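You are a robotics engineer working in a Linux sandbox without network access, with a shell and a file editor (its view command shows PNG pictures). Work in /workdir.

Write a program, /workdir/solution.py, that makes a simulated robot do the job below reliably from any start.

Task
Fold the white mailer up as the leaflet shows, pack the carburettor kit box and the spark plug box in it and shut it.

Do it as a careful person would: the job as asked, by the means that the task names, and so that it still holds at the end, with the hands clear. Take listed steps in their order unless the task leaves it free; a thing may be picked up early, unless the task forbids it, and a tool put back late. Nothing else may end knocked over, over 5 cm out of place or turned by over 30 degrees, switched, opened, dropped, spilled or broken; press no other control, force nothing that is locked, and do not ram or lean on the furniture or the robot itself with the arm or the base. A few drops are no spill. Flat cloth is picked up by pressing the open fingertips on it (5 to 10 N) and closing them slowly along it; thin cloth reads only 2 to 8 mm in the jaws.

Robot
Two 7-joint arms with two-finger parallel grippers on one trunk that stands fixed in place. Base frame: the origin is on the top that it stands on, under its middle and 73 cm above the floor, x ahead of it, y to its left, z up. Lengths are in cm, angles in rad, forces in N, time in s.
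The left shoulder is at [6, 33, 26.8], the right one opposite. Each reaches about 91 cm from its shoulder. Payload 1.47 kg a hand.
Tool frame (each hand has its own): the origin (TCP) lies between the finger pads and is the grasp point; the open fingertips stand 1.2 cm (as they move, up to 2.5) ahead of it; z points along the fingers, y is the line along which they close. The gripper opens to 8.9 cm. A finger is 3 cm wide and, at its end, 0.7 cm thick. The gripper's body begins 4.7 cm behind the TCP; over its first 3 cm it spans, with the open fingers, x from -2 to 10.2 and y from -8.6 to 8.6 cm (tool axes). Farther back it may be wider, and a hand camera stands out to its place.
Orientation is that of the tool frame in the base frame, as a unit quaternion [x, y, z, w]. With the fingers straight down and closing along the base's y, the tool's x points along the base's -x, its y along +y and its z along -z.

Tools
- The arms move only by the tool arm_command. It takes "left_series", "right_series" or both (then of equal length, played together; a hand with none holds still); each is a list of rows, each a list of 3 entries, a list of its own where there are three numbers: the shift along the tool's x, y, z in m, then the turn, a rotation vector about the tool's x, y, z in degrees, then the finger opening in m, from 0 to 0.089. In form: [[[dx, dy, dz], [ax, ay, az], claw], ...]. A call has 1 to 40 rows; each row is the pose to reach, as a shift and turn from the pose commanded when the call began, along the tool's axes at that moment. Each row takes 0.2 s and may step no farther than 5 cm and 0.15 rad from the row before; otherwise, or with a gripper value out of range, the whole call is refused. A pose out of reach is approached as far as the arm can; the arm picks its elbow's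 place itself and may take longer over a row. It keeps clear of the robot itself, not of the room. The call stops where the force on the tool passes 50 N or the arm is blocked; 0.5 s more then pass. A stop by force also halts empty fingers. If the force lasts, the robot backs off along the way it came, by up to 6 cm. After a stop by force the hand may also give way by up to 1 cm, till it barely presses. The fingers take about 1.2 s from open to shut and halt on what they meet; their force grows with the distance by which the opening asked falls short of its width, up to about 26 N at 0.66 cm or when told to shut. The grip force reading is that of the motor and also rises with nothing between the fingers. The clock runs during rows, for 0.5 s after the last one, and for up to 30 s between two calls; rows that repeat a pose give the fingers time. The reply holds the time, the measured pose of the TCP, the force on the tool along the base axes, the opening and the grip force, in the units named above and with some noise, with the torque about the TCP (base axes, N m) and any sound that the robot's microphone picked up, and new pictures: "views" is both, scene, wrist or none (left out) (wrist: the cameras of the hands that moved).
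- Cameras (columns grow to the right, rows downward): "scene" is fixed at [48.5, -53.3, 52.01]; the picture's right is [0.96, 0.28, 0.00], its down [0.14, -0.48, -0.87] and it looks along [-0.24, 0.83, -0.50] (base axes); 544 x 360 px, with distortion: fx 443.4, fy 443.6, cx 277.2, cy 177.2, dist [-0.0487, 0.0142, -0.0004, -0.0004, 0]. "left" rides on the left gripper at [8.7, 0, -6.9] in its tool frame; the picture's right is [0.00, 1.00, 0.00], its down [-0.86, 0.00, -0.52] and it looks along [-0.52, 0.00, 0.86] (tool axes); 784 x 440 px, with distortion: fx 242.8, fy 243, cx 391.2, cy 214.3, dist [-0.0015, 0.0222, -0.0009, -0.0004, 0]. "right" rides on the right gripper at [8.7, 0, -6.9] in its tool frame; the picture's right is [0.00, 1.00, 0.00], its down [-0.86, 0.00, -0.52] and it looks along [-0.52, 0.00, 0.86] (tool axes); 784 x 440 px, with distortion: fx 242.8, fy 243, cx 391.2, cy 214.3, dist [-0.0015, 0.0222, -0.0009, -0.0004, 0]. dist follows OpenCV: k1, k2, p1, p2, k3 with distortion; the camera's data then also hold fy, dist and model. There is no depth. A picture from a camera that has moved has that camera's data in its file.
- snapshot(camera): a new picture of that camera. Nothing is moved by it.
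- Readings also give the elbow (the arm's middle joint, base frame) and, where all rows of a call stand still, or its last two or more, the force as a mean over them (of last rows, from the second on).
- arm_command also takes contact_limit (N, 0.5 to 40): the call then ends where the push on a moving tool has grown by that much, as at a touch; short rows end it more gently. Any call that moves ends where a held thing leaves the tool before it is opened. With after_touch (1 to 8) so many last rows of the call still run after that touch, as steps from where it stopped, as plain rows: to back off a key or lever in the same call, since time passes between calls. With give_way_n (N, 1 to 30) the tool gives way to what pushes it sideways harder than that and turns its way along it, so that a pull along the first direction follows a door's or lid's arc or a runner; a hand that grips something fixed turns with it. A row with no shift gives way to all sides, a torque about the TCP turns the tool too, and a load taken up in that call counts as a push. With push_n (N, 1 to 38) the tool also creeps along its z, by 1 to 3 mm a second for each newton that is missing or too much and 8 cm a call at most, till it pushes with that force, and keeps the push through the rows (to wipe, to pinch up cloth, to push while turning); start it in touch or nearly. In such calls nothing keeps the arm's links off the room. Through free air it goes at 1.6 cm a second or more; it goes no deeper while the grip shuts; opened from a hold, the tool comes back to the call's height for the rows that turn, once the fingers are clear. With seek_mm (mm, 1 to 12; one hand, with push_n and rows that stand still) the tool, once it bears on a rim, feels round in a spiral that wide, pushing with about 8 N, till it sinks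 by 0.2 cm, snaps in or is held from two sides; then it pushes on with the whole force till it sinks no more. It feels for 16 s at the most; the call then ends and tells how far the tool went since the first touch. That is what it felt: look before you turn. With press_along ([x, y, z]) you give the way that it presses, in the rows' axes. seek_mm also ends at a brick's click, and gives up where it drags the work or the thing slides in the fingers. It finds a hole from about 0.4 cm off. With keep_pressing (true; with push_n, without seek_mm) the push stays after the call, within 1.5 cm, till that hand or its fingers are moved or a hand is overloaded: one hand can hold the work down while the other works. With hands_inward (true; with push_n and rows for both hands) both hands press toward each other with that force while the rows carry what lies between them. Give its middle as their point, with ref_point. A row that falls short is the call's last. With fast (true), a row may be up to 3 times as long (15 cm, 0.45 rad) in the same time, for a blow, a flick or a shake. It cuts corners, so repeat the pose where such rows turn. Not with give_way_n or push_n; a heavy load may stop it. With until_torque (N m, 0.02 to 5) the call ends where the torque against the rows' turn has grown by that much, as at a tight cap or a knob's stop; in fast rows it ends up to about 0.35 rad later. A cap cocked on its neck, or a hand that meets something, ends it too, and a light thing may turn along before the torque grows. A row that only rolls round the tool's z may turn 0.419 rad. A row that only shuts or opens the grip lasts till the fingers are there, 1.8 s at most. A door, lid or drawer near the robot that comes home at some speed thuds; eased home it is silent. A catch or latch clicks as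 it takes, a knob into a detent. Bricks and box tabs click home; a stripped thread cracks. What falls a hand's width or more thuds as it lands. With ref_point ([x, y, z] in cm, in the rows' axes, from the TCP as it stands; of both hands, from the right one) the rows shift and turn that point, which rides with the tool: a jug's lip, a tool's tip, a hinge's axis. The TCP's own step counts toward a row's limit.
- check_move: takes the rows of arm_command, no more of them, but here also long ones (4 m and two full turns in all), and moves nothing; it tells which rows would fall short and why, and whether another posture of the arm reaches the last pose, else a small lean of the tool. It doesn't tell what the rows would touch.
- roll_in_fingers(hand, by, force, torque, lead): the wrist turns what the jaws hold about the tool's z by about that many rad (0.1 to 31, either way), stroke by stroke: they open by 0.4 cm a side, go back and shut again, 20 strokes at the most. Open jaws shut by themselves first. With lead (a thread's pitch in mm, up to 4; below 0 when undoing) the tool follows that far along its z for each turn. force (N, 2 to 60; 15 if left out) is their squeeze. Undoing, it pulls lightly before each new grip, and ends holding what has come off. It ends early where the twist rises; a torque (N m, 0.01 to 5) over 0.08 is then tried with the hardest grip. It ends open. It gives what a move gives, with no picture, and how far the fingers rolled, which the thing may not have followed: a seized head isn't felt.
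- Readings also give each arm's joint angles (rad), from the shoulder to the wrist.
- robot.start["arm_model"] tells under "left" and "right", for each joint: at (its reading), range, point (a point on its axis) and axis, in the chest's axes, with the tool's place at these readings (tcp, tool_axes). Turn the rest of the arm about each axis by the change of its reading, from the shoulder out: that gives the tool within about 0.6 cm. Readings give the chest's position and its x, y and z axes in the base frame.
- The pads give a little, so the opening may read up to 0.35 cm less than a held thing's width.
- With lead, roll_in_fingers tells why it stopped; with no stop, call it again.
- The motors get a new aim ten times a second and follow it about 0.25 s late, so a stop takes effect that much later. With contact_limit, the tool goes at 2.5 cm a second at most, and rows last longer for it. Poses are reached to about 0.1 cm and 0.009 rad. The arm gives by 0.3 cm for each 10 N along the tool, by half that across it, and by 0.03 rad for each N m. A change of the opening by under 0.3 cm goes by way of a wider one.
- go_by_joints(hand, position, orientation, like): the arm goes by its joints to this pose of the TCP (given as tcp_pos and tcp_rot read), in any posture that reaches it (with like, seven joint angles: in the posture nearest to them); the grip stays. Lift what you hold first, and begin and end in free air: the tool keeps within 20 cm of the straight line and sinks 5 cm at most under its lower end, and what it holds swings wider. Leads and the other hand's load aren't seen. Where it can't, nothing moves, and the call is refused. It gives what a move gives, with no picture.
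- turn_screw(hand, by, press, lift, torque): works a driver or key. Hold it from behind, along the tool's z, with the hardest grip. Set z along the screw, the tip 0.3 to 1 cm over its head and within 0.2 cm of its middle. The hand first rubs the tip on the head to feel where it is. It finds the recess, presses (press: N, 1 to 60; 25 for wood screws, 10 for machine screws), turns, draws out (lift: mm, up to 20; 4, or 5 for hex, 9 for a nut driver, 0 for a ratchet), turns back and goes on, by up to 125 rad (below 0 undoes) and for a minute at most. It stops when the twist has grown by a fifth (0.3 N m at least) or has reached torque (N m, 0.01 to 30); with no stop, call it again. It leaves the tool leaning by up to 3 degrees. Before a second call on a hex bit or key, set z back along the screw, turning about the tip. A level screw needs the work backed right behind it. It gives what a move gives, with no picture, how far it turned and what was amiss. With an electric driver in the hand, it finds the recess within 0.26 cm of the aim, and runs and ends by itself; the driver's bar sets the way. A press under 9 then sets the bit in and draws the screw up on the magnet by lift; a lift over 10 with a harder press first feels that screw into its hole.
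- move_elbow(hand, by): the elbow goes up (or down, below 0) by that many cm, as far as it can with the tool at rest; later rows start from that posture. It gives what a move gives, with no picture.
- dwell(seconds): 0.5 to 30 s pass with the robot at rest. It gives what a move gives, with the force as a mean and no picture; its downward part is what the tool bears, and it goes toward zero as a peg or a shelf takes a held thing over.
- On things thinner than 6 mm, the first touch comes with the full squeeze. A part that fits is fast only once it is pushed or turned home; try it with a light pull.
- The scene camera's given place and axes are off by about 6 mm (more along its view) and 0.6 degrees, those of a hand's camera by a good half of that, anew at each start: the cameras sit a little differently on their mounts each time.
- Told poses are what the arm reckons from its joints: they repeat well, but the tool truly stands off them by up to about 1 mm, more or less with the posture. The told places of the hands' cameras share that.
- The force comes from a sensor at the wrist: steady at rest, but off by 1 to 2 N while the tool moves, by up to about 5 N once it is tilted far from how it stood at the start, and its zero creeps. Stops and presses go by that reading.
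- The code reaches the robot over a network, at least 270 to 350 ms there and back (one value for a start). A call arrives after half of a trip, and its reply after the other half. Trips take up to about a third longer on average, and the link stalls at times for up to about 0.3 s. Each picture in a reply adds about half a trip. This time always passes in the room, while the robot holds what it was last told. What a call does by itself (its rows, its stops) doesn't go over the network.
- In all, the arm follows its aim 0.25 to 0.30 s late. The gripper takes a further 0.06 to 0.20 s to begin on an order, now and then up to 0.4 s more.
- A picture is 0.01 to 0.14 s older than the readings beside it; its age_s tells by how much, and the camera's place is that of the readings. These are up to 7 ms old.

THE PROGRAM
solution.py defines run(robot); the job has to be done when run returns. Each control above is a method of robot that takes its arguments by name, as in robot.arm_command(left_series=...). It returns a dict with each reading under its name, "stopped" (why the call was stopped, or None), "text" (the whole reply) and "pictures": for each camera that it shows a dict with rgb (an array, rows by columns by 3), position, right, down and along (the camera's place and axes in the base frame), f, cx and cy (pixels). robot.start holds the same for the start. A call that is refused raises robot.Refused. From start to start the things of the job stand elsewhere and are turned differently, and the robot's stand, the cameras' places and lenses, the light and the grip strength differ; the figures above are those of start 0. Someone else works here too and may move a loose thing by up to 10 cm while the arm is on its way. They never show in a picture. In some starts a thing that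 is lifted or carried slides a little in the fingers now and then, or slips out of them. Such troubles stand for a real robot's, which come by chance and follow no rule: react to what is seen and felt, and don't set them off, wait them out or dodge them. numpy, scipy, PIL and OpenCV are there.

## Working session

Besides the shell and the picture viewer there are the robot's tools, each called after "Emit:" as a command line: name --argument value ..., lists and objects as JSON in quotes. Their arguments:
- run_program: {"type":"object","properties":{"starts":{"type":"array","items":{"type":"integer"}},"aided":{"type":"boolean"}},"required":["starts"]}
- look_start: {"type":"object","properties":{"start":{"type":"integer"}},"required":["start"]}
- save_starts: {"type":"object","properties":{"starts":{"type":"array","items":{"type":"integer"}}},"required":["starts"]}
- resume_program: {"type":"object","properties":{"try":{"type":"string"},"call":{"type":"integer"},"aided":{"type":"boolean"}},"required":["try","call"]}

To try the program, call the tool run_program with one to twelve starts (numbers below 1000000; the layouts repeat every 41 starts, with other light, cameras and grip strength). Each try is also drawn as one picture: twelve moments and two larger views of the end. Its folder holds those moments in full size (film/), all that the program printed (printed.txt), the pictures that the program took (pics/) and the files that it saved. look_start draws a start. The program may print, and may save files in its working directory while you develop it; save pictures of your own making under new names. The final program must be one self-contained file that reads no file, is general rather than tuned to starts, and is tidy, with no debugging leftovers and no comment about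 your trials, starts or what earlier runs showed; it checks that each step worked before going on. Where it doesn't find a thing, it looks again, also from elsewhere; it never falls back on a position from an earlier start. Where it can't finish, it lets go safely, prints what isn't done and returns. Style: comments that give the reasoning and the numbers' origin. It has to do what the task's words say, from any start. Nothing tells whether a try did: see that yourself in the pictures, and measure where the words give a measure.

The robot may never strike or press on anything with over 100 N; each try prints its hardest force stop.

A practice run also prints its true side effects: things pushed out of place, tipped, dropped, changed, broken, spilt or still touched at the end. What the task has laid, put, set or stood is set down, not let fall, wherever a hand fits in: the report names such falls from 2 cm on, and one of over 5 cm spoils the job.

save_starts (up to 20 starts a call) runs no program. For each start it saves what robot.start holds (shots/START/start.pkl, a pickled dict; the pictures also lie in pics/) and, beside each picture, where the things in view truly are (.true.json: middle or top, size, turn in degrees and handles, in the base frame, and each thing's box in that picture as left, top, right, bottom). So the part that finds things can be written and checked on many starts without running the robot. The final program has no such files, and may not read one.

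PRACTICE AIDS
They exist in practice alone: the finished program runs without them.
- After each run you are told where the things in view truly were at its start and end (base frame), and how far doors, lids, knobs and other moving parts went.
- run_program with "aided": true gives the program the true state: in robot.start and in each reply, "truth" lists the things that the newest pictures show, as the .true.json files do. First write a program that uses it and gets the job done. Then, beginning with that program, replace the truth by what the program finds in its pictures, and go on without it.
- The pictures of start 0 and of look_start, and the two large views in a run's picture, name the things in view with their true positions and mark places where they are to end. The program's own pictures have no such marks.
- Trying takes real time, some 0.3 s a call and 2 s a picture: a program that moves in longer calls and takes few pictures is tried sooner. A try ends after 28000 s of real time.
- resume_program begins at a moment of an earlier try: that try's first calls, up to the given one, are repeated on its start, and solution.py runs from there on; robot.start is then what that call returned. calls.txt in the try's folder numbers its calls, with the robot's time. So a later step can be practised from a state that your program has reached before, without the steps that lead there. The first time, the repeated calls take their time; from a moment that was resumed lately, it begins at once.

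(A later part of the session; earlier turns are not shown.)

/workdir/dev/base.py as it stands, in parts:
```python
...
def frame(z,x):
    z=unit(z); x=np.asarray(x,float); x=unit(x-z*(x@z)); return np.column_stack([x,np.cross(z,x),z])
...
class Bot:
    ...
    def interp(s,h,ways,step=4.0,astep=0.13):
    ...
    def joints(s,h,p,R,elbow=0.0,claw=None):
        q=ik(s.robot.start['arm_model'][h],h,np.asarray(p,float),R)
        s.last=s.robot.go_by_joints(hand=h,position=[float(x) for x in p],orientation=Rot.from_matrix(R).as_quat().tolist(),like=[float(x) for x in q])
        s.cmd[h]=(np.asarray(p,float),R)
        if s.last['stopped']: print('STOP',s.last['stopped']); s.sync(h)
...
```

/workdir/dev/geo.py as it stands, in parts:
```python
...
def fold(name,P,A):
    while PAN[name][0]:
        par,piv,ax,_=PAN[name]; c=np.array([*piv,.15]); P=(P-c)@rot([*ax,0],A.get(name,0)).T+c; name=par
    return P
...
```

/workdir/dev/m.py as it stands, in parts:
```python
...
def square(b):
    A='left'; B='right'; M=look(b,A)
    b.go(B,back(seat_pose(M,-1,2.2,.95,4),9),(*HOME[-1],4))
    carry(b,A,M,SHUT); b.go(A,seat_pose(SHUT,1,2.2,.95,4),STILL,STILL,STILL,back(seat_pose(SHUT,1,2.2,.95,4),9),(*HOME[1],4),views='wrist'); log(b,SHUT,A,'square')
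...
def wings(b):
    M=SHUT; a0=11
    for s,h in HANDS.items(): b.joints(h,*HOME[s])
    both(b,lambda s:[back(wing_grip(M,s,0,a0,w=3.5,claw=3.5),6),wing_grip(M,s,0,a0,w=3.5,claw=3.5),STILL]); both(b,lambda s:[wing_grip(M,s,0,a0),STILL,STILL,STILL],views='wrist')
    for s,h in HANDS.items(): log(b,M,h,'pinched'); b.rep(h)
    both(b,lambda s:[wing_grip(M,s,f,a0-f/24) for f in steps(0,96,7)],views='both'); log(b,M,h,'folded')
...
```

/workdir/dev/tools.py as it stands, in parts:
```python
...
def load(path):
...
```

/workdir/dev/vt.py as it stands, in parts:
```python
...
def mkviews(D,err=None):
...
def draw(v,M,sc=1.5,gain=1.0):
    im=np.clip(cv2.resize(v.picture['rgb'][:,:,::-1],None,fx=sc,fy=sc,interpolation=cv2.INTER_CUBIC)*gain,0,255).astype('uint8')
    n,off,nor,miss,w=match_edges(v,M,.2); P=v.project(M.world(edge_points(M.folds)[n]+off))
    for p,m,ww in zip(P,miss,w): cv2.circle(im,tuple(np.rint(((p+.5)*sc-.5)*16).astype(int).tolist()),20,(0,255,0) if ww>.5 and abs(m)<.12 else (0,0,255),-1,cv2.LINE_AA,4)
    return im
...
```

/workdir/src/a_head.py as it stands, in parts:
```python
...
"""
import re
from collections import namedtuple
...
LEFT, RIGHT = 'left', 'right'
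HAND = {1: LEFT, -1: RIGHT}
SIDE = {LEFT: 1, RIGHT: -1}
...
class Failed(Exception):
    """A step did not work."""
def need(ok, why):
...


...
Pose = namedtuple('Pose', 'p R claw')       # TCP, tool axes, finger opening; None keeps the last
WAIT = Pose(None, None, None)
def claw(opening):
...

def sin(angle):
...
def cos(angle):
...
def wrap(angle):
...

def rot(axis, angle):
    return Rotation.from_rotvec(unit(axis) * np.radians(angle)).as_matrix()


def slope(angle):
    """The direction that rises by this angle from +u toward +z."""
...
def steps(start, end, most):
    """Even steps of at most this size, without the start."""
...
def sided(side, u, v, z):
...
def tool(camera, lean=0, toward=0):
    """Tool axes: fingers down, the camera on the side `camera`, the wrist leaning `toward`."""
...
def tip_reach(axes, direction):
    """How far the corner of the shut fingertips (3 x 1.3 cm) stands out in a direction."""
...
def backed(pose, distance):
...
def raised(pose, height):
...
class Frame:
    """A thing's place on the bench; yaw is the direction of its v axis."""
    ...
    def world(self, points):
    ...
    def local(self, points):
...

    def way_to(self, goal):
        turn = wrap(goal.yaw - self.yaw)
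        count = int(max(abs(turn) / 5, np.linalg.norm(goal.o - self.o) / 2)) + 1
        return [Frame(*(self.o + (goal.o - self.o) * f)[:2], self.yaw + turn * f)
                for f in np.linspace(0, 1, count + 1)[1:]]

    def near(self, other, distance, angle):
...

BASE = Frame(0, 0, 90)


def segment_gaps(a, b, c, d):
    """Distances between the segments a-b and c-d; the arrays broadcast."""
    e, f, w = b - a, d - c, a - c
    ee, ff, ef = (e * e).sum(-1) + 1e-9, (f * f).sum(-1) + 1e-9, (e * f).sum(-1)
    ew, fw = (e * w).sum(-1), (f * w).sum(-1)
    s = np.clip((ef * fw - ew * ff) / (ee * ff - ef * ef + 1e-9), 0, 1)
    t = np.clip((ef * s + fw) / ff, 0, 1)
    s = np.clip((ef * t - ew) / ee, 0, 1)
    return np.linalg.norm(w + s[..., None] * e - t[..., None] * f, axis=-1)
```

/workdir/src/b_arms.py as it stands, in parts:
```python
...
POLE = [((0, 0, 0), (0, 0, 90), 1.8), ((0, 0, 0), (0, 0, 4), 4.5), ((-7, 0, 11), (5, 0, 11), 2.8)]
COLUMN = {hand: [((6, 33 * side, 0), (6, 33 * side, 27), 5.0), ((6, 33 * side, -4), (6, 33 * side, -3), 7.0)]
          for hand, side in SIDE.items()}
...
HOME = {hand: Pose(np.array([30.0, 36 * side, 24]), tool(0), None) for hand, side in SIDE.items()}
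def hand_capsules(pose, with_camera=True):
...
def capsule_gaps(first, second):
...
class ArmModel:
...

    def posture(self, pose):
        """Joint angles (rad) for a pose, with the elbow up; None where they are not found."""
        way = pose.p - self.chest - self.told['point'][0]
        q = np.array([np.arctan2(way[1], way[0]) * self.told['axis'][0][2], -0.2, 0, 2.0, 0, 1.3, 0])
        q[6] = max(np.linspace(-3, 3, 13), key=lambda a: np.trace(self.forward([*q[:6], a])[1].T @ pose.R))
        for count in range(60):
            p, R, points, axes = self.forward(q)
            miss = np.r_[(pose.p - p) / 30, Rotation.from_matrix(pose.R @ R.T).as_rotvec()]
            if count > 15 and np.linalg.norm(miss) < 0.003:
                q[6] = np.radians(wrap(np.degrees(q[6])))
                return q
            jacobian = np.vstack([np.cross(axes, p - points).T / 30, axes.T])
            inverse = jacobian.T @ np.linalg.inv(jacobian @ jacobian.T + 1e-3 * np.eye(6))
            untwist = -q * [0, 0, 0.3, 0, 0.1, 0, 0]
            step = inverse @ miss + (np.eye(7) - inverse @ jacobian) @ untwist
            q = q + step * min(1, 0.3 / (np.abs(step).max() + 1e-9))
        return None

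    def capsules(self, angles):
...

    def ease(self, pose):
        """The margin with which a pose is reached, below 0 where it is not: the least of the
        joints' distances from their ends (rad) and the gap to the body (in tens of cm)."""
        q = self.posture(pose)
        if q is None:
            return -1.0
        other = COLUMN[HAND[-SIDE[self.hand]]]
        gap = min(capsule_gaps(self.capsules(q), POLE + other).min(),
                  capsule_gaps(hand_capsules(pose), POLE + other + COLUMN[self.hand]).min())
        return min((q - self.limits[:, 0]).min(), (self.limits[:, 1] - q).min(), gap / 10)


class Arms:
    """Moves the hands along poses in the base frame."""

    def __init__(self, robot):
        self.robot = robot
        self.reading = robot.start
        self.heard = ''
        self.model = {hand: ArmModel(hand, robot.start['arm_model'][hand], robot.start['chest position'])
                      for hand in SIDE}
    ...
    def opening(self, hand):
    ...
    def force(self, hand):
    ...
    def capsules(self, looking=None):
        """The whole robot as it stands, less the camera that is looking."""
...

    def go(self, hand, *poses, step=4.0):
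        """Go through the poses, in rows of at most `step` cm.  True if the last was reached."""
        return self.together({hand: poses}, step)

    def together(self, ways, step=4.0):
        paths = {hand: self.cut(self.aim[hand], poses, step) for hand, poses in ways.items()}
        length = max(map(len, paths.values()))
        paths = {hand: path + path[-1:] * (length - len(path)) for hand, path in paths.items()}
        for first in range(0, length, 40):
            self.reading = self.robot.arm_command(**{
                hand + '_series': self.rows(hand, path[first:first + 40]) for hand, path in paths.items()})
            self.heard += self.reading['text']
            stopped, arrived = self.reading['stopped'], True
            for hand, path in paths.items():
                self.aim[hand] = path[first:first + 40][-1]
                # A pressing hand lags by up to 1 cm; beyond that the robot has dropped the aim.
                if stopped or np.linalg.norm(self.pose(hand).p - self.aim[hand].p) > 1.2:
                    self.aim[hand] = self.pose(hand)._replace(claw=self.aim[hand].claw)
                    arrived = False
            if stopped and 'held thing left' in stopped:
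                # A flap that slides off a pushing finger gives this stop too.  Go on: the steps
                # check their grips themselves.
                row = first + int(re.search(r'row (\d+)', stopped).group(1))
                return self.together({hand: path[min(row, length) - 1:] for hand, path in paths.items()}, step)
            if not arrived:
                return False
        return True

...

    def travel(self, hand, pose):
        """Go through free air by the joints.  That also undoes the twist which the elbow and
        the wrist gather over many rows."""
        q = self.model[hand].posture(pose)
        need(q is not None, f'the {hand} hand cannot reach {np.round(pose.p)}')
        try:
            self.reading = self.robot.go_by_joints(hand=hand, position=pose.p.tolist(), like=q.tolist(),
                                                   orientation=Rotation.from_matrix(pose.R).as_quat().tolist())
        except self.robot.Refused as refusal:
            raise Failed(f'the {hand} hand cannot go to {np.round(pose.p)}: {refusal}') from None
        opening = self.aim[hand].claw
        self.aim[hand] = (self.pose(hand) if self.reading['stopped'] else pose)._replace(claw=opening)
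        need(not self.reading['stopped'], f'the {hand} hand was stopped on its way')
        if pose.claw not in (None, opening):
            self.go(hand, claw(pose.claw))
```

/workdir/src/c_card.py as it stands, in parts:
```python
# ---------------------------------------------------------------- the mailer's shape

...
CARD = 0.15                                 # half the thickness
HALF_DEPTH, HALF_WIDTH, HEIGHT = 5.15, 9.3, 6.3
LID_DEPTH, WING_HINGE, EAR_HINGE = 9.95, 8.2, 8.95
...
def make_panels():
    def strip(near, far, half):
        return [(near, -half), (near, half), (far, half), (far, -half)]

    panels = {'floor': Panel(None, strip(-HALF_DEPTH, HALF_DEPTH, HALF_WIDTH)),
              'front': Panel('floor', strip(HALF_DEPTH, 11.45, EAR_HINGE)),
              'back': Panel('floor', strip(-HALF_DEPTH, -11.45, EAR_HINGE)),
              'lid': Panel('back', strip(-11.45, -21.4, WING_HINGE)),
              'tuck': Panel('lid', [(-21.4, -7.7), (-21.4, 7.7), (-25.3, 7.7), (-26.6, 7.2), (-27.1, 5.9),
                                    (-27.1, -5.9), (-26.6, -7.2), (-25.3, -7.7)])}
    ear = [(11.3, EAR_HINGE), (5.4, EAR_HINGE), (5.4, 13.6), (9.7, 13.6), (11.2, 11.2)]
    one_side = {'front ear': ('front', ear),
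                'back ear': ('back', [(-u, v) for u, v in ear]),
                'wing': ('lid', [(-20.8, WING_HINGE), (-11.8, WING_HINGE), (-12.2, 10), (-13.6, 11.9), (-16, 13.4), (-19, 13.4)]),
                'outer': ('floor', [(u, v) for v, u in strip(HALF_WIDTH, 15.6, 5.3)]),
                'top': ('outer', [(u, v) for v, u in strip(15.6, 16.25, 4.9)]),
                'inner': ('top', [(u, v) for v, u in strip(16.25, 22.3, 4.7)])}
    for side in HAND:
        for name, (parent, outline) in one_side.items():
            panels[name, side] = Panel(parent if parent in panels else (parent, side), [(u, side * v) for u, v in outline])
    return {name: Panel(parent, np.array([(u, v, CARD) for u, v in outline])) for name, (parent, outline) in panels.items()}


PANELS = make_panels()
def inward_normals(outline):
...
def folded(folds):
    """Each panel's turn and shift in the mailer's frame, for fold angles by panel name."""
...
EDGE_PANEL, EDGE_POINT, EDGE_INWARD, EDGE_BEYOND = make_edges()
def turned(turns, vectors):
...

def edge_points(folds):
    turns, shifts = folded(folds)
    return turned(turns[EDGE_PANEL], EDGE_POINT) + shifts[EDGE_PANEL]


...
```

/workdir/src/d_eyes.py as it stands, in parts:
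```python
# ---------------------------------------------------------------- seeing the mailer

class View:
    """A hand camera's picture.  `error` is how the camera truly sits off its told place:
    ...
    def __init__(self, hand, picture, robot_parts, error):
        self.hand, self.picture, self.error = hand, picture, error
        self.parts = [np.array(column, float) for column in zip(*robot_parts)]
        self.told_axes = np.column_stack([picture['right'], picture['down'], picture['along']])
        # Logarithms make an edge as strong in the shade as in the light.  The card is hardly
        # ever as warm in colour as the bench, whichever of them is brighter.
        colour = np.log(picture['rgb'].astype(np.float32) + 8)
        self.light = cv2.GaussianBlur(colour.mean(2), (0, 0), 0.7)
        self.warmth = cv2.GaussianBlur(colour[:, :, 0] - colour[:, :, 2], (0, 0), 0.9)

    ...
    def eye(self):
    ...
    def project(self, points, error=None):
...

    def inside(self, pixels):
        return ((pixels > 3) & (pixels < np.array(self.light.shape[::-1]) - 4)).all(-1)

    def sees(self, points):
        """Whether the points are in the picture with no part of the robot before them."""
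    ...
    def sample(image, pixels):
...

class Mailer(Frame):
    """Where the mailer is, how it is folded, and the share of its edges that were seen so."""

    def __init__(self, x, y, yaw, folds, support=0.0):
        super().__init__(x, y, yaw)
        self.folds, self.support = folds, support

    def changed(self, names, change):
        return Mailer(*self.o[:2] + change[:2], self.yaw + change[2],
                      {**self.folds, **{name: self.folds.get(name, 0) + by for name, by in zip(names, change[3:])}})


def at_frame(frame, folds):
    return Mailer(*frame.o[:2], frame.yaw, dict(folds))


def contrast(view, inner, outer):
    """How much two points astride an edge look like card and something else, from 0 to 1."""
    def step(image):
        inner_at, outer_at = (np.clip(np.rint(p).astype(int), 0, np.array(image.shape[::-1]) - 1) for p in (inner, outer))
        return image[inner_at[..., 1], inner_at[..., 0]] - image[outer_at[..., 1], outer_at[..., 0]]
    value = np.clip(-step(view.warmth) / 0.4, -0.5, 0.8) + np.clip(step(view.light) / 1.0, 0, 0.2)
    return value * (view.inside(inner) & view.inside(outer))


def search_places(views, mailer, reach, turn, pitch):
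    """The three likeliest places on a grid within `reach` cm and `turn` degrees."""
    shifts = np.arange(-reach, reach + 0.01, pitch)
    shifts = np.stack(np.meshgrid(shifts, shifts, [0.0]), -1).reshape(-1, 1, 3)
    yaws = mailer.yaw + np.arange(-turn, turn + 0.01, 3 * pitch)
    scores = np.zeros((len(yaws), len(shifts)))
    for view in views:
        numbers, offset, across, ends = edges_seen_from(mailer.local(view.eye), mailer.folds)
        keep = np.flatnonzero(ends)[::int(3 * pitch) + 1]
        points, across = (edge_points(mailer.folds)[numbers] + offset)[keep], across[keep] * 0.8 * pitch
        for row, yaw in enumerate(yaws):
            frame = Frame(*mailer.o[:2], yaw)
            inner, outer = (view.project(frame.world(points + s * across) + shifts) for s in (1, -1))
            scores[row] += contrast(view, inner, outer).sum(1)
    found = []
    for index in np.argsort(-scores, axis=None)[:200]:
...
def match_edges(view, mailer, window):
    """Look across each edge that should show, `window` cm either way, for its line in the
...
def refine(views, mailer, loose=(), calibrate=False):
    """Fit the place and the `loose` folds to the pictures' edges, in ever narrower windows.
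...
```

View /workdir/dev/v.png

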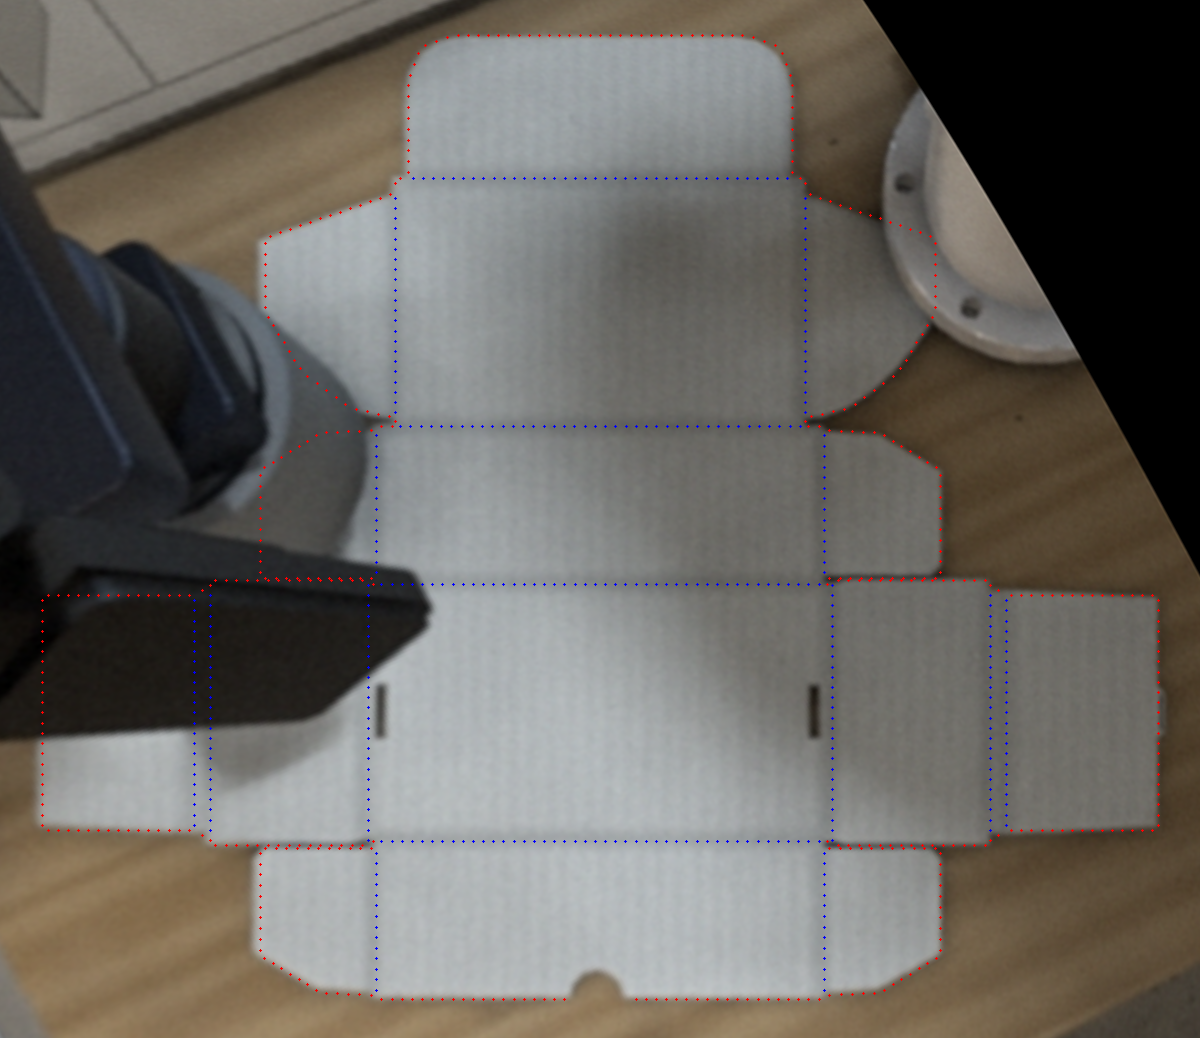

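```bash
cd /workdir/dev && cat > t2.py <<'F'
exec(open('/workdir/dev/vt.py').read())
S=[]
for n in(10,32,35):
    D=pickle.load(open(f'/workdir/runs/055_start{n}/data.pkl','rb'))[:6]; V,err=mkviews(D)
    t=[d['truth']['base'] for d in D if 'base' in d['truth']][0]; S.append([V,err,Mailer(*t['centre'][:2],t['yaw'],{}),t])
names=list(PANELS); key=[]
for pn,p,i in zip(EDGE_PANEL,EDGE_POINT,EDGE_INWARD):
    nm=names[pn]; nm=nm if isinstance(nm,str) else nm[0]
    key.append((nm,round(i[0],2),round(i[1]*np.sign(p[1]),2)))
P0=EDGE_POINT.copy(); sh={k:0 for k in key}
for it in range(6):
    acc={}
    for s in S:
        s[2]=refine(s[0],s[2],calibrate=True)
        for v in s[0]:
            n,off,nor,miss,w=match_edges(v,s[2],.35)
            for a,m,ww in zip(n,miss,w):
                if ww>.5: acc.setdefault(key[a],[]).append(m)
    for k,v in acc.items(): sh[k]+=np.mean(np.clip(v,-.25,.25))
    EDGE_POINT[:]=P0+np.array([sh[k] for k in key])[:,None]*EDGE_INWARD
for k in acc: print(k,len(acc[k]),'outward %.2f'%-sh[k],'sd %.2f'%np.std(acc[k]))
for V,err,M,t in S: print(t['centre'],t['yaw'],np.round(M.o,2),round(M.yaw,2),round(M.support,2),{h:np.round(e,2).tolist() for h,e in err.items()})
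F
python t2.py
```

```text
('floor', np.float64(1.0), np.float64(0.0)) 26 outward 0.03 sd 0.03
('floor', np.float64(-1.0), np.float64(0.0)) 26 outward -0.02 sd 0.04
('back', np.float64(1.0), np.float64(0.0)) 49 outward 0.03 sd 0.03
('lid', np.float64(0.0), np.float64(-1.0)) 41 outward 0.09 sd 0.08
('lid', np.float64(1.0), np.float64(0.0)) 17 outward 0.07 sd 0.03
('tuck', np.float64(0.0), np.float64(-1.0)) 153 outward 0.06 sd 0.05
('tuck', np.float64(0.36), np.float64(-0.93)) 51 outward -0.03 sd 0.07
('tuck', np.float64(0.93), np.float64(-0.36)) 51 outward -0.06 sd 0.05
('tuck', np.float64(1.0), np.float64(0.0)) 250 outward -0.01 sd 0.02
('wing', np.float64(-0.98), np.float64(-0.22)) 98 outward 0.09 sd 0.05
('wing', np.float64(0.0), np.float64(-1.0)) 95 outward 0.21 sd 0.04
('wing', np.float64(0.94), np.float64(-0.33)) 206 outward -0.01 sd 0.03
('front ear', np.float64(1.0), np.float64(-0.0)) 298 outward -0.11 sd 0.04
('front ear', np.float64(0.0), np.float64(-1.0)) 259 outward 0.15 sd 0.08
('front ear', np.float64(-0.85), np.float64(-0.53)) 175 outward -0.01 sd 0.05
('back ear', np.float64(-1.0), np.float64(0.0)) 269 outward -0.15 sd 0.05
('back ear', np.float64(-0.0), np.float64(-1.0)) 227 outward 0.15 sd 0.07
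('back ear', np.float64(0.85), np.float64(-0.53)) 154 outward 0.01 sd 0.04
('back ear', np.float64(1.0), np.float64(-0.04)) 113 outward -0.01 sd 0.05
('wing', np.float64(-0.81), np.float64(-0.59)) 104 outward 0.04 sd 0.05
('wing', np.float64(-0.53), np.float64(-0.85)) 133 outward 0.11 sd 0.09
('outer', np.float64(-1.0), np.float64(0.0)) 411 outward -0.06 sd 0.06
('outer', np.float64(-0.0), np.float64(-1.0)) 51 outward 0.10 sd 0.07
('outer', np.float64(1.0), np.float64(0.0)) 366 outward -0.02 sd 0.05
('top', np.float64(-1.0), np.float64(0.0)) 28 outward -0.01 sd 0.03
('top', np.float64(1.0), np.float64(0.0)) 23 outward 0.02 sd 0.03
('inner', np.float64(-1.0), np.float64(0.0)) 400 outward 0.05 sd 0.08
('inner', np.float64(-0.0), np.float64(-1.0)) 517 outward 0.16 sd 0.08
('inner', np.float64(1.0), np.float64(0.0)) 327 outward 0.09 sd 0.08
('front', np.float64(-1.0), np.float64(-0.0)) 443 outward -0.00 sd 0.03
('front ear', np.float64(-1.0), np.float64(-0.04)) 118 outward -0.05 sd 0.04
[14.8, -1.2, 0.2] -80.0 [14.77 -1.23  0.  ] -80.2 0.94 {'left': [0.19, -0.16, -0.2, 0.22, -0.32, -0.16], 'right': [-0.2, -0.28, -0.59, 0.12, 0.24, 0.19]}
[22.5, 28.1, 0.2] 71.0 [22.58 27.97  0.  ] 70.45 0.89 {'left': [0.16, 0.2, 0.73, 0.27, 0.18, 0.03], 'right': [0.37, -0.0, -0.01, -0.07, 0.1, -0.07]}
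[15.6, 7.8, 0.2] 62.0 [15.82  7.64  0.  ] 62.03 0.89 {'left': [0.28, 0.01, -0.52, 0.03, -0.33, 0.19], 'right': [0.33, 0.48, 0.07, 0.06, 0.04, 0.14]}
```

```bash
cd /workdir && python - <<'F'
s=open('src/c_card.py').read()
s=s.replace("""[(-21.4, -7.7), (-21.4, 7.7), (-25.3, 7.7), (-26.6, 7.2), (-27.1, 5.9),
                                    (-27.1, -5.9), (-26.6, -7.2), (-25.3, -7.7)]""","""[(-21.4, -7.75), (-21.4, 7.75), (-25.2, 7.75), (-26.55, 7.15), (-27.1, 5.8),
                                    (-27.1, -5.8), (-26.55, -7.15), (-25.2, -7.75)]""")
s=s.replace("[(11.3, EAR_HINGE), (5.4, EAR_HINGE), (5.4, 13.6), (9.7, 13.6), (11.2, 11.2)]","[(11.3, EAR_HINGE), (5.5, EAR_HINGE), (5.5, 13.75), (9.6, 13.75), (11.15, 11.25)]")
s=s.replace("[(-20.8, WING_HINGE), (-11.8, WING_HINGE), (-12.2, 10), (-13.6, 11.9), (-16, 13.4), (-19, 13.4)]","[(-20.8, WING_HINGE), (-11.7, WING_HINGE), (-12.15, 10.05), (-13.55, 12),\n                                 (-16.05, 13.6), (-18.9, 13.6)]")
s=s.replace("15.6, 5.3)","15.6, 5.27)").replace("22.3, 4.7)","22.45, 4.77)")
i=s.index('def edge_points(folds):')
s=s[:i]+'''class Mailer(Frame):
    """Where the mailer is and how it is folded.  `support` is the share of its edges that a
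    picture showed where they should be."""

    def __init__(self, x, y, yaw, folds):
        super().__init__(x, y, yaw)
        self.folds, self.support = dict(folds), 0.0

    def at(self, frame, folds=()):
        return Mailer(*frame.o[:2], frame.yaw, {**self.folds, **dict(folds)})

    def changed(self, change, loose=()):
        return self.at(Frame(*self.o[:2] + change[:2], self.yaw + change[2]),
                       {name: self.folds.get(name, 0) + by for name, by in zip(loose, change[3:])})

    def edges(self):
        turns, shifts = folded(self.folds)
        return turned(turns[EDGE_PANEL], EDGE_POINT) + shifts[EDGE_PANEL]

    def edges_seen_from(self, eye):
        """The edges that show: their numbers, the offset from the card's middle to the line
        that is seen, the direction across that line toward the card, and whether the card
        ends there (else it is a ridge between two faces)."""
        turns, shifts = folded(self.folds)
        points = self.edges()
        inward, normal = turned(turns[EDGE_PANEL], EDGE_INWARD), turns[EDGE_PANEL][:, :, 2]
        beyond = turned(turns[EDGE_BEYOND], -EDGE_INWARD)
        ray = units(self.local(eye) - points)
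        across = units(np.cross(ray, np.cross(normal, inward)))
        across *= np.sign(dots(across, inward))[:, None]

        crease = EDGE_BEYOND >= 0
        rim = crease & (dots(across, beyond) > 0)
        face = np.where(crease[:, None], units(inward + beyond), normal)
        offset = CARD * np.where(rim[:, None], -across, face * np.sign(dots(face, ray))[:, None])
        shows = np.where(crease, dots(inward, beyond) > -cos(30), dots(across, inward) > 0.15)
        return np.flatnonzero(shows := shows & ~self.hides(points + offset, ray)), \\
            offset[shows], across[shows], (~crease | rim)[shows]

    def hides(self, points, rays):
        """Whether a panel lies on the rays from these points (in the mailer's frame)."""
        hidden = np.zeros(len(points), bool)
        for turn, shift, panel in zip(*folded(self.folds), PANELS.values()):
            start, way = (points - shift) @ turn, rays @ turn
            run = (CARD - start[:, 2]) / (way[:, 2] + 1e-9)
            normals = inward_normals(panel.outline)
            inside = ((start + run[:, None] * way) @ normals.T - dots(panel.outline, normals)).min(1)
            hidden |= (run > 0.2) & (inside > -0.1)
        return hidden

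    @staticmethod
    def tint(view):
        """The card is hardly ever as warm in colour as the bench, and mostly brighter."""
        return -view.warmth / 0.4 + 0.3 * view.light


# The two things to pack, as measured: length, width and height, and which way their colour
# differs from the bench's.
Kind = namedtuple('Kind', 'name size warm')
CARBURETTOR_KIT = Kind('carburettor kit box', (8.0, 4.8, 1.8), 1)
SPARK_PLUG = Kind('spark plug box', (8.2, 2.4, 2.1), -1)


class Carton(Frame):
    """A small box lying flat, with its length along u."""

    def __init__(self, x, y, yaw, kind, lift=0.0):
        super().__init__(x, y, yaw)
        self.kind, self.lift, self.support = kind, lift, 0.0
        self.length, self.width, self.height = kind.size
        along = np.linspace(-0.9, 0.9, 12)[:, None]
        self.faces = np.repeat([(a * first, b * second) for first, second in ((Y, Z), (X, Z), (X, Y))
                                for a in (1, -1) for b in (1, -1)], len(along), 0)
        self.way = np.cross(self.faces[:, 0], self.faces[:, 1])
        self.unit_points = self.faces.sum(1) + self.way * np.tile(along, (12, 1))

    def at(self, frame):
        return Carton(*frame.o[:2], frame.yaw, self.kind, self.lift)

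    def changed(self, change, loose=()):
        return self.at(Frame(*self.o[:2] + change[:2], self.yaw + change[2]))

    def edges(self):
        return (self.unit_points + Z) * self.kind.size / 2 + self.lift * Z

    def edges_seen_from(self, eye):
        ray = units(self.local(eye) - self.edges())
        shows = np.flatnonzero(np.maximum(dots(ray, self.faces[:, 0]), dots(ray, self.faces[:, 1])) > 0)
        across = units(np.cross(ray, self.way))
        across *= -np.sign(dots(across, self.faces.sum(1)))[:, None]
        ends = dots(ray, self.faces[:, 0]) * dots(ray, self.faces[:, 1]) < 0
        return shows, np.zeros((len(shows), 3)), across[shows], ends[shows]

    def tint(self, view):
        return self.kind.warm * view.warmth / 0.6


'''
s=s.replace("# ---------------------------------------------------------------- the mailer's shape","# ---------------------------------------------------------------- the things' shapes")
open('src/c_card.py','w').write(s)

s=open('src/a_head.py').read()
s=s.replace('''def rot(axis, angle):''','''def units(rows):
    return rows / (np.linalg.norm(rows, axis=-1, keepdims=True) + 1e-9)


def dots(first, second):
    return (first * second).sum(-1)


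def rot(axis, angle):''')
s=s.replace("""    ee, ff, ef = (e * e).sum(-1) + 1e-9, (f * f).sum(-1) + 1e-9, (e * f).sum(-1)
    ew, fw = (e * w).sum(-1), (f * w).sum(-1)
""","""    ee, ff, ef, ew, fw = dots(e, e) + 1e-9, dots(f, f) + 1e-9, dots(e, f), dots(e, w), dots(f, w)
""")
open('src/a_head.py','w').write(s)

s=open('src/d_eyes.py').read()
i=s.index('class Mailer(Frame):')
s=s[:i].replace("seeing the mailer","seeing").replace("""        # Logarithms make an edge as strong in the shade as in the light.  The card is hardly
        # ever as warm in colour as the bench, whichever of them is brighter.
""","""        # Logarithms make an edge as strong in the shade as in the light.
""").replace('''    def inside(self, pixels):''','''    def point_at(self, pixel, height):
        """Roughly where a pixel's ray comes down to a height."""
        x, y = (np.array(pixel) - [self.picture['cx'], self.picture['cy']]) / self.picture['f']
        ray = self.told_axes @ [*np.array([x, y]) / (1 + self.picture['dist'][1] * (x * x + y * y) ** 2 * 0.8), 1]
        return self.eye + ray * (height - self.eye[2]) / min(ray[2], -0.01)

    def inside(self, pixels):''')+'''def search_places(views, thing, reach, turn, pitch):
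    """The three likeliest places on a grid within `reach` cm and `turn` degrees: there, pairs
    of points astride the thing's outline differ most in the thing's own tint."""
    shifts = np.arange(-reach, reach + 0.01, pitch)
    shifts = np.stack(np.meshgrid(shifts, shifts, [0.0]), -1).reshape(-1, 1, 3)
    turn_pitch = np.degrees(pitch / np.linalg.norm(thing.edges()[:, :2], axis=1).max()) * 1.3
    yaws = thing.yaw + np.linspace(-turn, turn, 2 * int(np.ceil(turn / turn_pitch)) + 1)
    scores = np.zeros((len(yaws), len(shifts)))
    for view in views:
        tint = thing.tint(view)
        for row, yaw in enumerate(yaws):
            turned_thing = thing.changed([0, 0, yaw - thing.yaw])
            numbers, offset, across, ends = turned_thing.edges_seen_from(view.eye)
            keep = np.flatnonzero(ends)[::int(3 * pitch) + 1]
            points = (thing.edges()[numbers] + offset)[keep]
            inner, outer = (view.project(turned_thing.world(points + s * pitch * across[keep]) + shifts) for s in (0.8, -0.8))
            step = np.clip(view.sample(tint, inner) - view.sample(tint, outer), -0.5, 1)
            scores[row] += (step * view.inside(inner) * view.inside(outer)).sum(1)
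    found = []
    for index in np.argsort(-scores, axis=None)[:200]:
        row, column = np.unravel_index(index, scores.shape)
        place = thing.changed([*shifts[column, 0, :2], yaws[row] - thing.yaw])
        if len(found) < 3 and not any(place.near(other, 2.1 * pitch, 2.1 * turn_pitch) for other in found):
            found.append(place)
    return found


def match_edges(view, thing, window):
    """Look across each edge that should show, `window` cm either way, for its line in the
    picture.  Gives the edges, the lines' normals (cm per px), the misses (cm) and weights."""
    numbers, offset, across, ends = thing.edges_seen_from(view.eye)
    points = thing.world(thing.edges()[numbers] + offset)
    keep = view.sees(points)
    numbers, offset, across, ends, points = (column[keep] for column in (numbers, offset, across @ thing.R.T, ends, points))
    pixels = view.project(points)
    along = units(view.project(points + 0.1 * np.cross(across, units(points - view.eye))) - pixels)
    normal = (view.project(points + 0.1 * across) - pixels) / 0.1
    normal -= along * dots(normal, along)[:, None]
    scale = np.linalg.norm(normal, axis=1)[:, None] + 1e-9
    normal /= scale

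    span = np.maximum(window * scale, 2.5)
    grid = np.linspace(-1, 1, 21)
    line = pixels[:, None] + (span * grid)[..., None] * normal[:, None]
    half = (np.maximum(1.0, span / 12) * normal)[:, None]
    light, warmth = (np.mean([view.sample(image, line + half + k * along[:, None])
                              - view.sample(image, line - half + k * along[:, None]) for k in (-2, 0, 2)], 0)
                     for image in (view.light, view.warmth))
    if isinstance(thing, Mailer):
        # The card's brown cut face lies beside its edge: prefer the step toward white.
        light, warmth = np.where(ends[:, None], [np.maximum(light, -0.5 * light), np.minimum(warmth, 0)], [light, 0 * warmth])
    strength = np.hypot(light, 1.5 * warmth)
    peaks = (strength[:, 1:-1] >= strength[:, :-2]) & (strength[:, 1:-1] >= strength[:, 2:])
    merit = peaks * strength[:, 1:-1] / (strength[:, 1:-1] + 0.1) * np.exp(-grid[1:-1] ** 2 / 2)
    best, row = merit.argmax(1) + 1, np.arange(len(points))
    before, top, after = (strength[row, best + k] for k in (-1, 0, 1))
    peak = grid[best] + 0.05 * np.clip((after - before) / (2 * top - before - after + 1e-9), -1, 1)
    weight = merit.any(1) * top ** 2 / (top ** 2 + 0.07 ** 2)
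    return numbers, offset, normal / scale, peak * (span / scale)[:, 0], weight


def refine(views, thing, loose=(), calibrate=False, widest=1.0):
    """Fit the place and the `loose` folds to the pictures' edges, in ever narrower windows.
    With `calibrate` the cameras' errors are fitted too, in place."""
    errors = {view.hand: view.error for view in views} if calibrate else {}
    own = 3 + len(loose)
    # The cameras' errors are expected to be about 0.4 cm and 0.4 degrees, as told.
    spread = np.r_[1, 1, 5, [8] * len(loose), [0.4] * 6 * len(errors)]
    for window in np.geomspace(widest, 0.15, 8):
        shapes = [thing] + [thing.changed(change, loose) for change in 0.1 * np.eye(own)]
        shapes = [(shape, shape.edges()) for shape in shapes]
        jacobian, misses, weights = [], [], []
        for view in views:
            numbers, offset, normal, miss, weight = match_edges(view, thing, window)
            points = [shape.world(edges[numbers] + offset) for shape, edges in shapes]
            moved = [view.project(p) for p in points[1:]]
            moved += [view.project(points[0], view.error + change * (hand == view.hand))
                      for hand in errors for change in 0.1 * np.eye(6)]
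            jacobian.append(dots(np.array(moved) - view.project(points[0]), normal).T / 0.1)
            misses.append(miss)
            weights.append(weight)
        jacobian, misses, weights = map(np.concatenate, (jacobian, misses, weights))
        change, so_far = np.zeros(len(spread)), np.concatenate([np.zeros(own), *errors.values()])
        for _ in range(5):
            # Neighbouring points share their errors, so each counts as if good to 0.3 cm only.
            trust = weights / (1 + ((misses - jacobian @ change) / (0.35 * window)) ** 2) / 0.3 ** 2
            change = np.linalg.solve((jacobian.T * trust) @ jacobian + np.diag(spread ** -2.0),
                                     jacobian.T @ (trust * misses) - so_far / spread ** 2)
        thing = thing.changed(change[:own], loose)
        for error, by in zip(errors.values(), change[own:].reshape(-1, 6)):
            error += by
    thing.support = (weights * (np.abs(misses - jacobian @ change) < 0.12)).sum() / max(len(weights), 60)
    return thing


def coloured(view, kind):
    """The pixels that have a carton's colour: far yellower than the bench, or blue."""
    if kind.warm < 0:
        return view.warmth < -0.5
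    return view.warmth > np.median(np.r_[view.warmth[view.warmth > 0.3], 0.7]) + 0.55


def find_carton(views, kind, lift=0.0):
    """The best fit of a carton to a patch of its colour, or None."""
    found = []
    for view in views:
        mask = coloured(view, kind)
        _, _, stats, middles = cv2.connectedComponentsWithStats(cv2.morphologyEx(np.uint8(mask), cv2.MORPH_CLOSE, np.ones((5, 5))))
        for area, middle in zip(stats[1:, cv2.CC_STAT_AREA], middles[1:]):
            place = view.point_at(middle, lift + 1.4)
            # The area that its top would cover, seen squarely from this far along the view.
            depth = (place - view.eye) @ view.picture['along']
            share = area / (kind.size[0] * kind.size[1] * (view.picture['f'] / depth) ** 2)
            if not (0.15 < share < 4 and -8 < place[0] < 55 and abs(place[1]) < 78):
                continue
            carton = search_places([view], Carton(*place[:2], 0, kind, lift), 2.4, 90, 0.4)[0]
            carton = refine([view], carton, widest=0.5)
            top = carton.world(carton.edges()[carton.unit_points[:, 2] == 1] * [0.8, 0.7, 1])
            around = carton.world(carton.edges()[carton.unit_points[:, 2] == 1] * [1.5, 2.5, 1])
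            inner, outer = (view.sample(np.float32(mask), view.project(points)).mean() for points in (top, around))
            # A blue tray or shirt is as blue around such a place as on it.
            if carton.support > 0.45 and outer < 0.35 and view.sees(top).mean() > 0.7:
                found.append((carton.support + 0.3 * inner - 0.004 * depth, carton))
    return max(found, key=lambda entry: entry[0])[1] if found else None


'''
open('src/d_eyes.py','w').write(s)
s=open('dev/vt.py').read().replace("edge_points(M.folds)","M.edges()"); open('dev/vt.py','w').write(s)
F
cat > dev/t1.py <<'F'
exec(open('/workdir/dev/vt.py').read())
for n in(10,32,35):
    D=pickle.load(open(f'/workdir/runs/055_start{n}/data.pkl','rb'))[:6]; V,err=mkviews(D)
    T={}
    for d in D: T.update(d['truth'])
    t=T['base']; t0=time.time()
    C=search_places(V[2:5:2],Mailer(22,10,90,{}),24,180,2.0); t1=time.time()
    C=[refine(V,search_places(V,c,2,6,.7)[0]) for c in C]; t2=time.time()
    print(n,t['centre'],t['yaw'],[(np.round(c.o[:2],2).tolist(),round(float(c.yaw),1),round(float(c.support),2)) for c in C])
    M=max(C,key=lambda c:c.support); M=refine(V,M,calibrate=True); M=refine(V,M,calibrate=True)
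    print('  ',np.round(M.o,2),round(M.yaw,2),round(M.support,2),{h:np.round(e,2).tolist() for h,e in err.items()},np.round(np.diff([t0,t1,t2,time.time()]),1))
    for k in(CARBURETTOR_KIT,SPARK_PLUG):
        t=T[k.name]; t0=time.time()
        print('  ',k.name,[c and (np.round(c.o[:2]-t['centre'][:2],2).tolist(),round(float(wrap(2*(c.yaw-90-t['yaw']))/2)),round(float(c.support),2)) for c in(find_carton([v],k) for v in V)],round(time.time()-t0,1))
F
cd dev && python t1.py
```

```text
10 [14.8, -1.2, 0.2] -80.0 [([14.89, -0.93], -80.3, 0.4), ([14.98, -0.9], 99.7, 0.35), ([16.58, 7.49], 237.5, 0.09)]
   [14.78 -1.23  0.  ] -80.2 0.93 {'left': [0.22, -0.19, -0.22, 0.16, -0.37, -0.18], 'right': [-0.23, -0.3, -0.59, 0.09, 0.28, 0.2]} [2.8 3.  1.6]
   carburettor kit box [None, ([-0.14, -0.02], 0, 0.74), None, ([-0.09, -0.08], 1, 0.85), None, ([-0.08, -0.04], 1, 0.85)] 0.4
   spark plug box [None, None, None, None, None, None] 0.3
32 [22.5, 28.1, 0.2] 71.0 [([22.6, 27.64], 70.4, 0.36), ([22.6, 27.63], 250.4, 0.29), ([21.86, 28.18], 187.9, 0.1)]
   [22.58 27.96  0.  ] 70.43 0.88 {'left': [0.16, 0.21, 0.74, 0.29, 0.18, 0.04], 'right': [0.39, 0.01, 0.0, -0.05, 0.06, -0.06]} [2.8 3.1 1.4]
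   carburettor kit box [None, None, None, None, None, None] 0.0
   spark plug box [None, None, ([-0.02, -0.08], -1, 0.74), ([0.05, -0.11], -1, 0.78), ([0.12, 0.24], -2, 0.55), ([0.19, 0.02], -1, 0.67)] 1.0
35 [15.6, 7.8, 0.2] 62.0 [([15.69, 7.5], 61.3, 0.34), ([9.5, 1.17], 20.9, 0.07), ([3.8, 8.63], -84.1, 0.09)]
   [15.8   7.66  0.  ] 62.04 0.88 {'left': [0.28, -0.01, -0.52, 0.01, -0.31, 0.21], 'right': [0.34, 0.47, 0.08, 0.08, 0.02, 0.14]} [3.  3.2 1.6]
   carburettor kit box [None, None, None, None, None, None] 0.2
   spark plug box [None, ([0.16, -0.13], 2, 0.66), None, None, None, None] 0.4
```

```bash
cd /workdir && python - <<'F'
s=open('src/c_card.py').read()
s=s.replace('''    def edges(self):
        turns, shifts = folded(self.folds)
        return turned''','''    def panel(self, name):
        """The turn and shift that take a panel from the flat blank to its place in this frame."""
        turns, shifts = folded(self.folds)
        number = list(PANELS).index(name)
        return turns[number], shifts[number]

    def point_on(self, name, flat_point):
        turn, shift = self.panel(name)
        return turn @ flat_point + shift

    def pinch(self, name, flat_tips, flat_axes, opening=0):
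        """The pose that has a panel between the fingers; the grip is given on the flat blank."""
        return self.pose(self.point_on(name, flat_tips), self.panel(name)[0] @ flat_axes, max(opening, 2 * CARD), opening)

    def riding(self, name, pose, to):
        """Where a hand that holds a panel goes when the mailer is moved and folded as `to`."""
        (turn, shift), (new_turn, new_shift) = self.panel(name), to.panel(name)
        change = new_turn @ turn.T
        return Pose(to.world(change @ (self.local(pose.p) - shift) + new_shift), to.R @ change @ self.R.T @ pose.R, pose.claw)

    def bent(self, folds):
        return self.at(self, folds)

    def edges(self):
        turns, shifts = folded(self.folds)
        return turned''')
s=s.replace('''        return np.flatnonzero(shows := shows & ~self.hides(points + offset, ray)), \\
            offset[shows], across[shows], (~crease | rim)[shows]''','''        shows &= ~self.hides(points + offset, ray)
        return np.flatnonzero(shows), offset[shows], across[shows], (~crease | rim)[shows]''')
open('src/c_card.py','w').write(s)
s=open('src/a_head.py').read()
s=s.replace('''    def way_to(self, goal):''','''    def swung(self, pose, pivot, axis, angle):
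        """A pose turned about a line of this frame."""
        turn, pivot = rot(self.R @ axis, angle), self.world(pivot)
        return Pose(pivot + turn @ (pose.p - pivot), turn @ pose.R, pose.claw)

    def way_to(self, goal):''').replace("BASE = Frame(0, 0, 90)\n\n\n","")
open('src/a_head.py','w').write(s)
s=open('src/b_arms.py').read()
s=s.replace('''    def go(self, hand, *poses, step=4.0):
        """Go through the poses, in rows of at most `step` cm.  True if the last was reached."""
        return self.together({hand: poses}, step)

    def together(self, ways, step=4.0):''','''    def go(self, hand, *poses, step=4.0, **options):
        """Go through the poses, in rows of at most `step` cm.  True if the last was reached."""
        return self.together({hand: poses}, step, **options)

    def together(self, ways, step=4.0, **options):''')
s=s.replace("self.robot.arm_command(**{","self.robot.arm_command(**options, **{").replace("for hand, path in paths.items()}, step)","for hand, path in paths.items()}, step, **options)")
i=s.index("    def posture(self, pose):"); j=s.index("        for count in range(60):")
s=s[:i]+'''    def posture(self, pose, start=None):
        """Joint angles (rad) for a pose, with the elbow up; None where they are not found.
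        From the angles `start` the wrist turns on the short way, even past its end."""
        q = start
        if start is None:
            way = pose.p - self.chest - self.told['point'][0]
            q = np.array([np.arctan2(way[1], way[0]) * self.told['axis'][0][2], -0.2, 0, 2.0, 0, 1.3, 0])
            q[6] = max(np.linspace(-3, 3, 13), key=lambda a: np.trace(self.forward([*q[:6], a])[1].T @ pose.R))
'''+s[j:]
s=s.replace('''                q[6] = np.radians(wrap(np.degrees(q[6])))
                return q''','''                return q if start is not None else np.r_[q[:6], np.radians(wrap(np.degrees(q[6])))]''')
i=s.index("    def ease(self, pose):"); j=s.index("class Arms:")
s=s[:i]+'''    def ease(self, *poses):
        """The margin with which a run of poses is reached, below 0 where it is not: the least
        of the joints' distances from their ends (rad) and the gaps to the body (10 cm as 1)."""
        other, margins, q = COLUMN[HAND[-SIDE[self.hand]]], [], None
        for pose in poses:
            q = self.posture(pose, q)
            if q is None:
                return -1.0
            margins += [(q - self.limits[:, 0]).min(), (self.limits[:, 1] - q).min(),
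                        capsule_gaps(self.capsules(q), POLE + other).min() / 10,
                        capsule_gaps(hand_capsules(pose), POLE + other + COLUMN[self.hand]).min() / 10]
        return min(margins)


'''+s[j:]
i=s.index("    def travel(self, hand, pose):")
s=s[:i]+'''    def travel(self, hand, pose):
        """Go through free air by the joints.  That also undoes the twist which the elbow and
        the wrist gather over many rows.  Where the robot finds no way, go by the waiting place."""
        if not self.by_joints(hand, pose):
            need(self.by_joints(hand, HOME[hand]) and self.by_joints(hand, pose),
                 f'the {hand} hand cannot go to {np.round(pose.p)}')
        if pose.claw not in (None, self.aim[hand].claw):
            self.go(hand, claw(pose.claw))

    def by_joints(self, hand, pose):
        q = self.model[hand].posture(pose)
        try:
            self.reading = self.robot.go_by_joints(hand=hand, position=pose.p.tolist(), like=None if q is None else q.tolist(),
                                                   orientation=Rotation.from_matrix(pose.R).as_quat().tolist())
        except self.robot.Refused:
            return False
        stopped = self.reading['stopped']
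        self.aim[hand] = (self.pose(hand) if stopped else pose)._replace(claw=self.aim[hand].claw)
        need(not stopped, f'the {hand} hand met something on its way')
        return True


'''
open('src/b_arms.py','w').write(s)
F
cat > src/f_job.py <<'F'
# ---------------------------------------------------------------- the job

# Where the mailer is worked on.  A hand needs some 24 cm from its own column, and the lid must
# clear the pole, so the mailer is slid and turned between the steps.
SPREAD = Frame(27, 12, 160)                                 # the back wall is creased here
WORK = {1: Frame(26, -3, 67), -1: Frame(26.5, 1, 112)}      # each side is rolled here
SQUARE = Frame(27, 0, 90)                                   # both hands reach the lid's wings
SHUT = Frame(27, -4, 90)                                    # the left hand gets behind the box
# Spots beside all that, for a carton that lies in the way or too near a column.
PARKING = {1: [(26, y) for y in (38, 44, 50, 56, 62)], -1: [(26, -34)]}

FLAP_U = 2              # the side flaps are pushed here, where the hand clears the lid
TOUCH = 8               # N; a descent ends on anything that it meets with this force


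class Job:
    def __init__(self, robot):
        self.arms = Arms(robot)
        self.go = self.arms.go
        self.errors = {hand: np.zeros(6) for hand in SIDE}
        self.mailer = None
        self.cartons = {}

    # ------------------------------------------------------------ looking

    def view(self, hand):
        picture = self.arms.robot.snapshot(camera=hand)['pictures'][hand]
        return View(hand, picture, self.arms.capsules(hand), self.errors[hand])

    def look(self, *hands, loose=()):
        """Measure the mailer, and its `loose` folds, from where the hands are."""
        views = [self.view(hand) for hand in hands]
        expected = self.mailer
        guesses = [lambda: [expected],
                   lambda: [expected.bent({name: expected.folds.get(name, 0) + by}) for name in loose for by in (-12, 12)],
                   lambda: search_places(views, expected, 2.8, 8, 0.7),
                   lambda: search_places(views, expected, 12, 35, 1.2)]
        fits = []
        for guess in guesses:
            fits += [refine(views, refine(views, start, loose), loose, widest=0.4) for start in guess()]
            best = max(fits, key=lambda fit: fit.support)
            if best.support > 0.55:
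                break
        need(best.support > 0.3, 'the mailer is not to be seen as it should be')
        self.mailer = best
        return best

    def home(self, *hands, opening=None):
        for hand in hands:
            self.arms.travel(hand, HOME[hand]._replace(claw=opening))

    def survey(self):
        """Find the blank and the cartons.  The blank's known outline, seen from three sides and
        heights, also shows how each camera truly sits."""
        for _ in range(3):
            self.home(LEFT, RIGHT, opening=8.9)
            views = [self.view(hand) for hand in SIDE]
            for hand, side in SIDE.items():
                for place, axes in (((30, 9 + 5 * side, 13), tool(0)),
                                    ((27, 9 + side, 20), tool(-90 * side, 20, 90 * side)),
                                    ((32, 9 - side, 14), tool(180, 31, 0))):
                    self.go(hand, Pose(np.array(place, float), axes, None), WAIT)
                    views.append(self.view(hand))
                self.home(hand)
            if self.find_blank(views):
                break
        else:
            raise Failed('the flat mailer is not to be found')
        for kind in (CARBURETTOR_KIT, SPARK_PLUG):
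            self.cartons[kind] = find_carton(views, kind) or self.seek_carton(kind)

    def find_blank(self, views):
        def fitted(guess):
            for error in self.errors.values():
                error[:] = 0
            guess = search_places(views[2:], guess, 2.1, 6, 0.7)[0]
            return refine(views, refine(views, guess, calibrate=True), calibrate=True, widest=0.5)

        guesses = search_places(views[3::3], Mailer(22, 10, 90, {}), 26, 180, 2.0)
        self.mailer = fitted(max(guesses, key=lambda guess: fitted(guess).support))
        # If the blank was moved meanwhile, the pictures disagree.
        agree = [refine([view], self.mailer, widest=0.3) for view in views[2:]]
        return self.mailer.support > 0.6 and all(fit.support > 0.5 and fit.near(self.mailer, 0.5, 1.5) for fit in agree)

    def seek_carton(self, kind):
        """Look for a carton from above each side of the bench, and from behind each column."""
        for x, y, camera, lean in ((30, 36, 0, 0), (32, 46, 150, 31), (30, 20, 180, 31), (20, 60, 100, 15), (26, 56, 30, 10)):
            for hand, side in SIDE.items():
                if y > 50 and side < 0:
                    continue
                self.arms.travel(hand, Pose(np.array([x, side * y, 24.0]), tool(side * camera, lean, side * camera + 180), 8.9))
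                carton = find_carton([self.view(hand)], kind)
                self.home(hand)
                if carton:
                    return carton
        raise Failed(f'the {kind.name} is not to be found')

    # ------------------------------------------------------------ the cartons

    @staticmethod
    def carton_grip(carton, camera, lean, height=0.0, opening=0):
        """Across the carton's width, leaning toward its +u end.  The fingers' lowest corner
        stays clear of the blank, which may lie beside it."""
        tips = [-1 if lean < 35 else 0, 0, carton.lift + 0.4 + 1.5 * sin(lean) + height]
        return carton.pose(tips, tool(camera, lean, 0), max(opening, carton.width), opening)

    def plan_move(self, carton, goals, grips, enough=0.3):
        """The hand, the carton's end, the grip and the goal with which a move is easiest."""
        best = (-np.inf,)
        near = HAND[1 if carton.o[1] > 0 else -1]
        for hand, grip, end in itertools.product((near, HAND[-SIDE[near]]), grips, (0, 180)):
            start = carton.changed([0, 0, end])
            model, wide = self.arms.model[hand], carton.width + 2.6
            pick = [self.carton_grip(start, *grip, height, wide) for height in (9, 0)]
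            if model.ease(*pick) <= best[0]:
                continue
            for goal in goals:
                way = start.way_to(goal)
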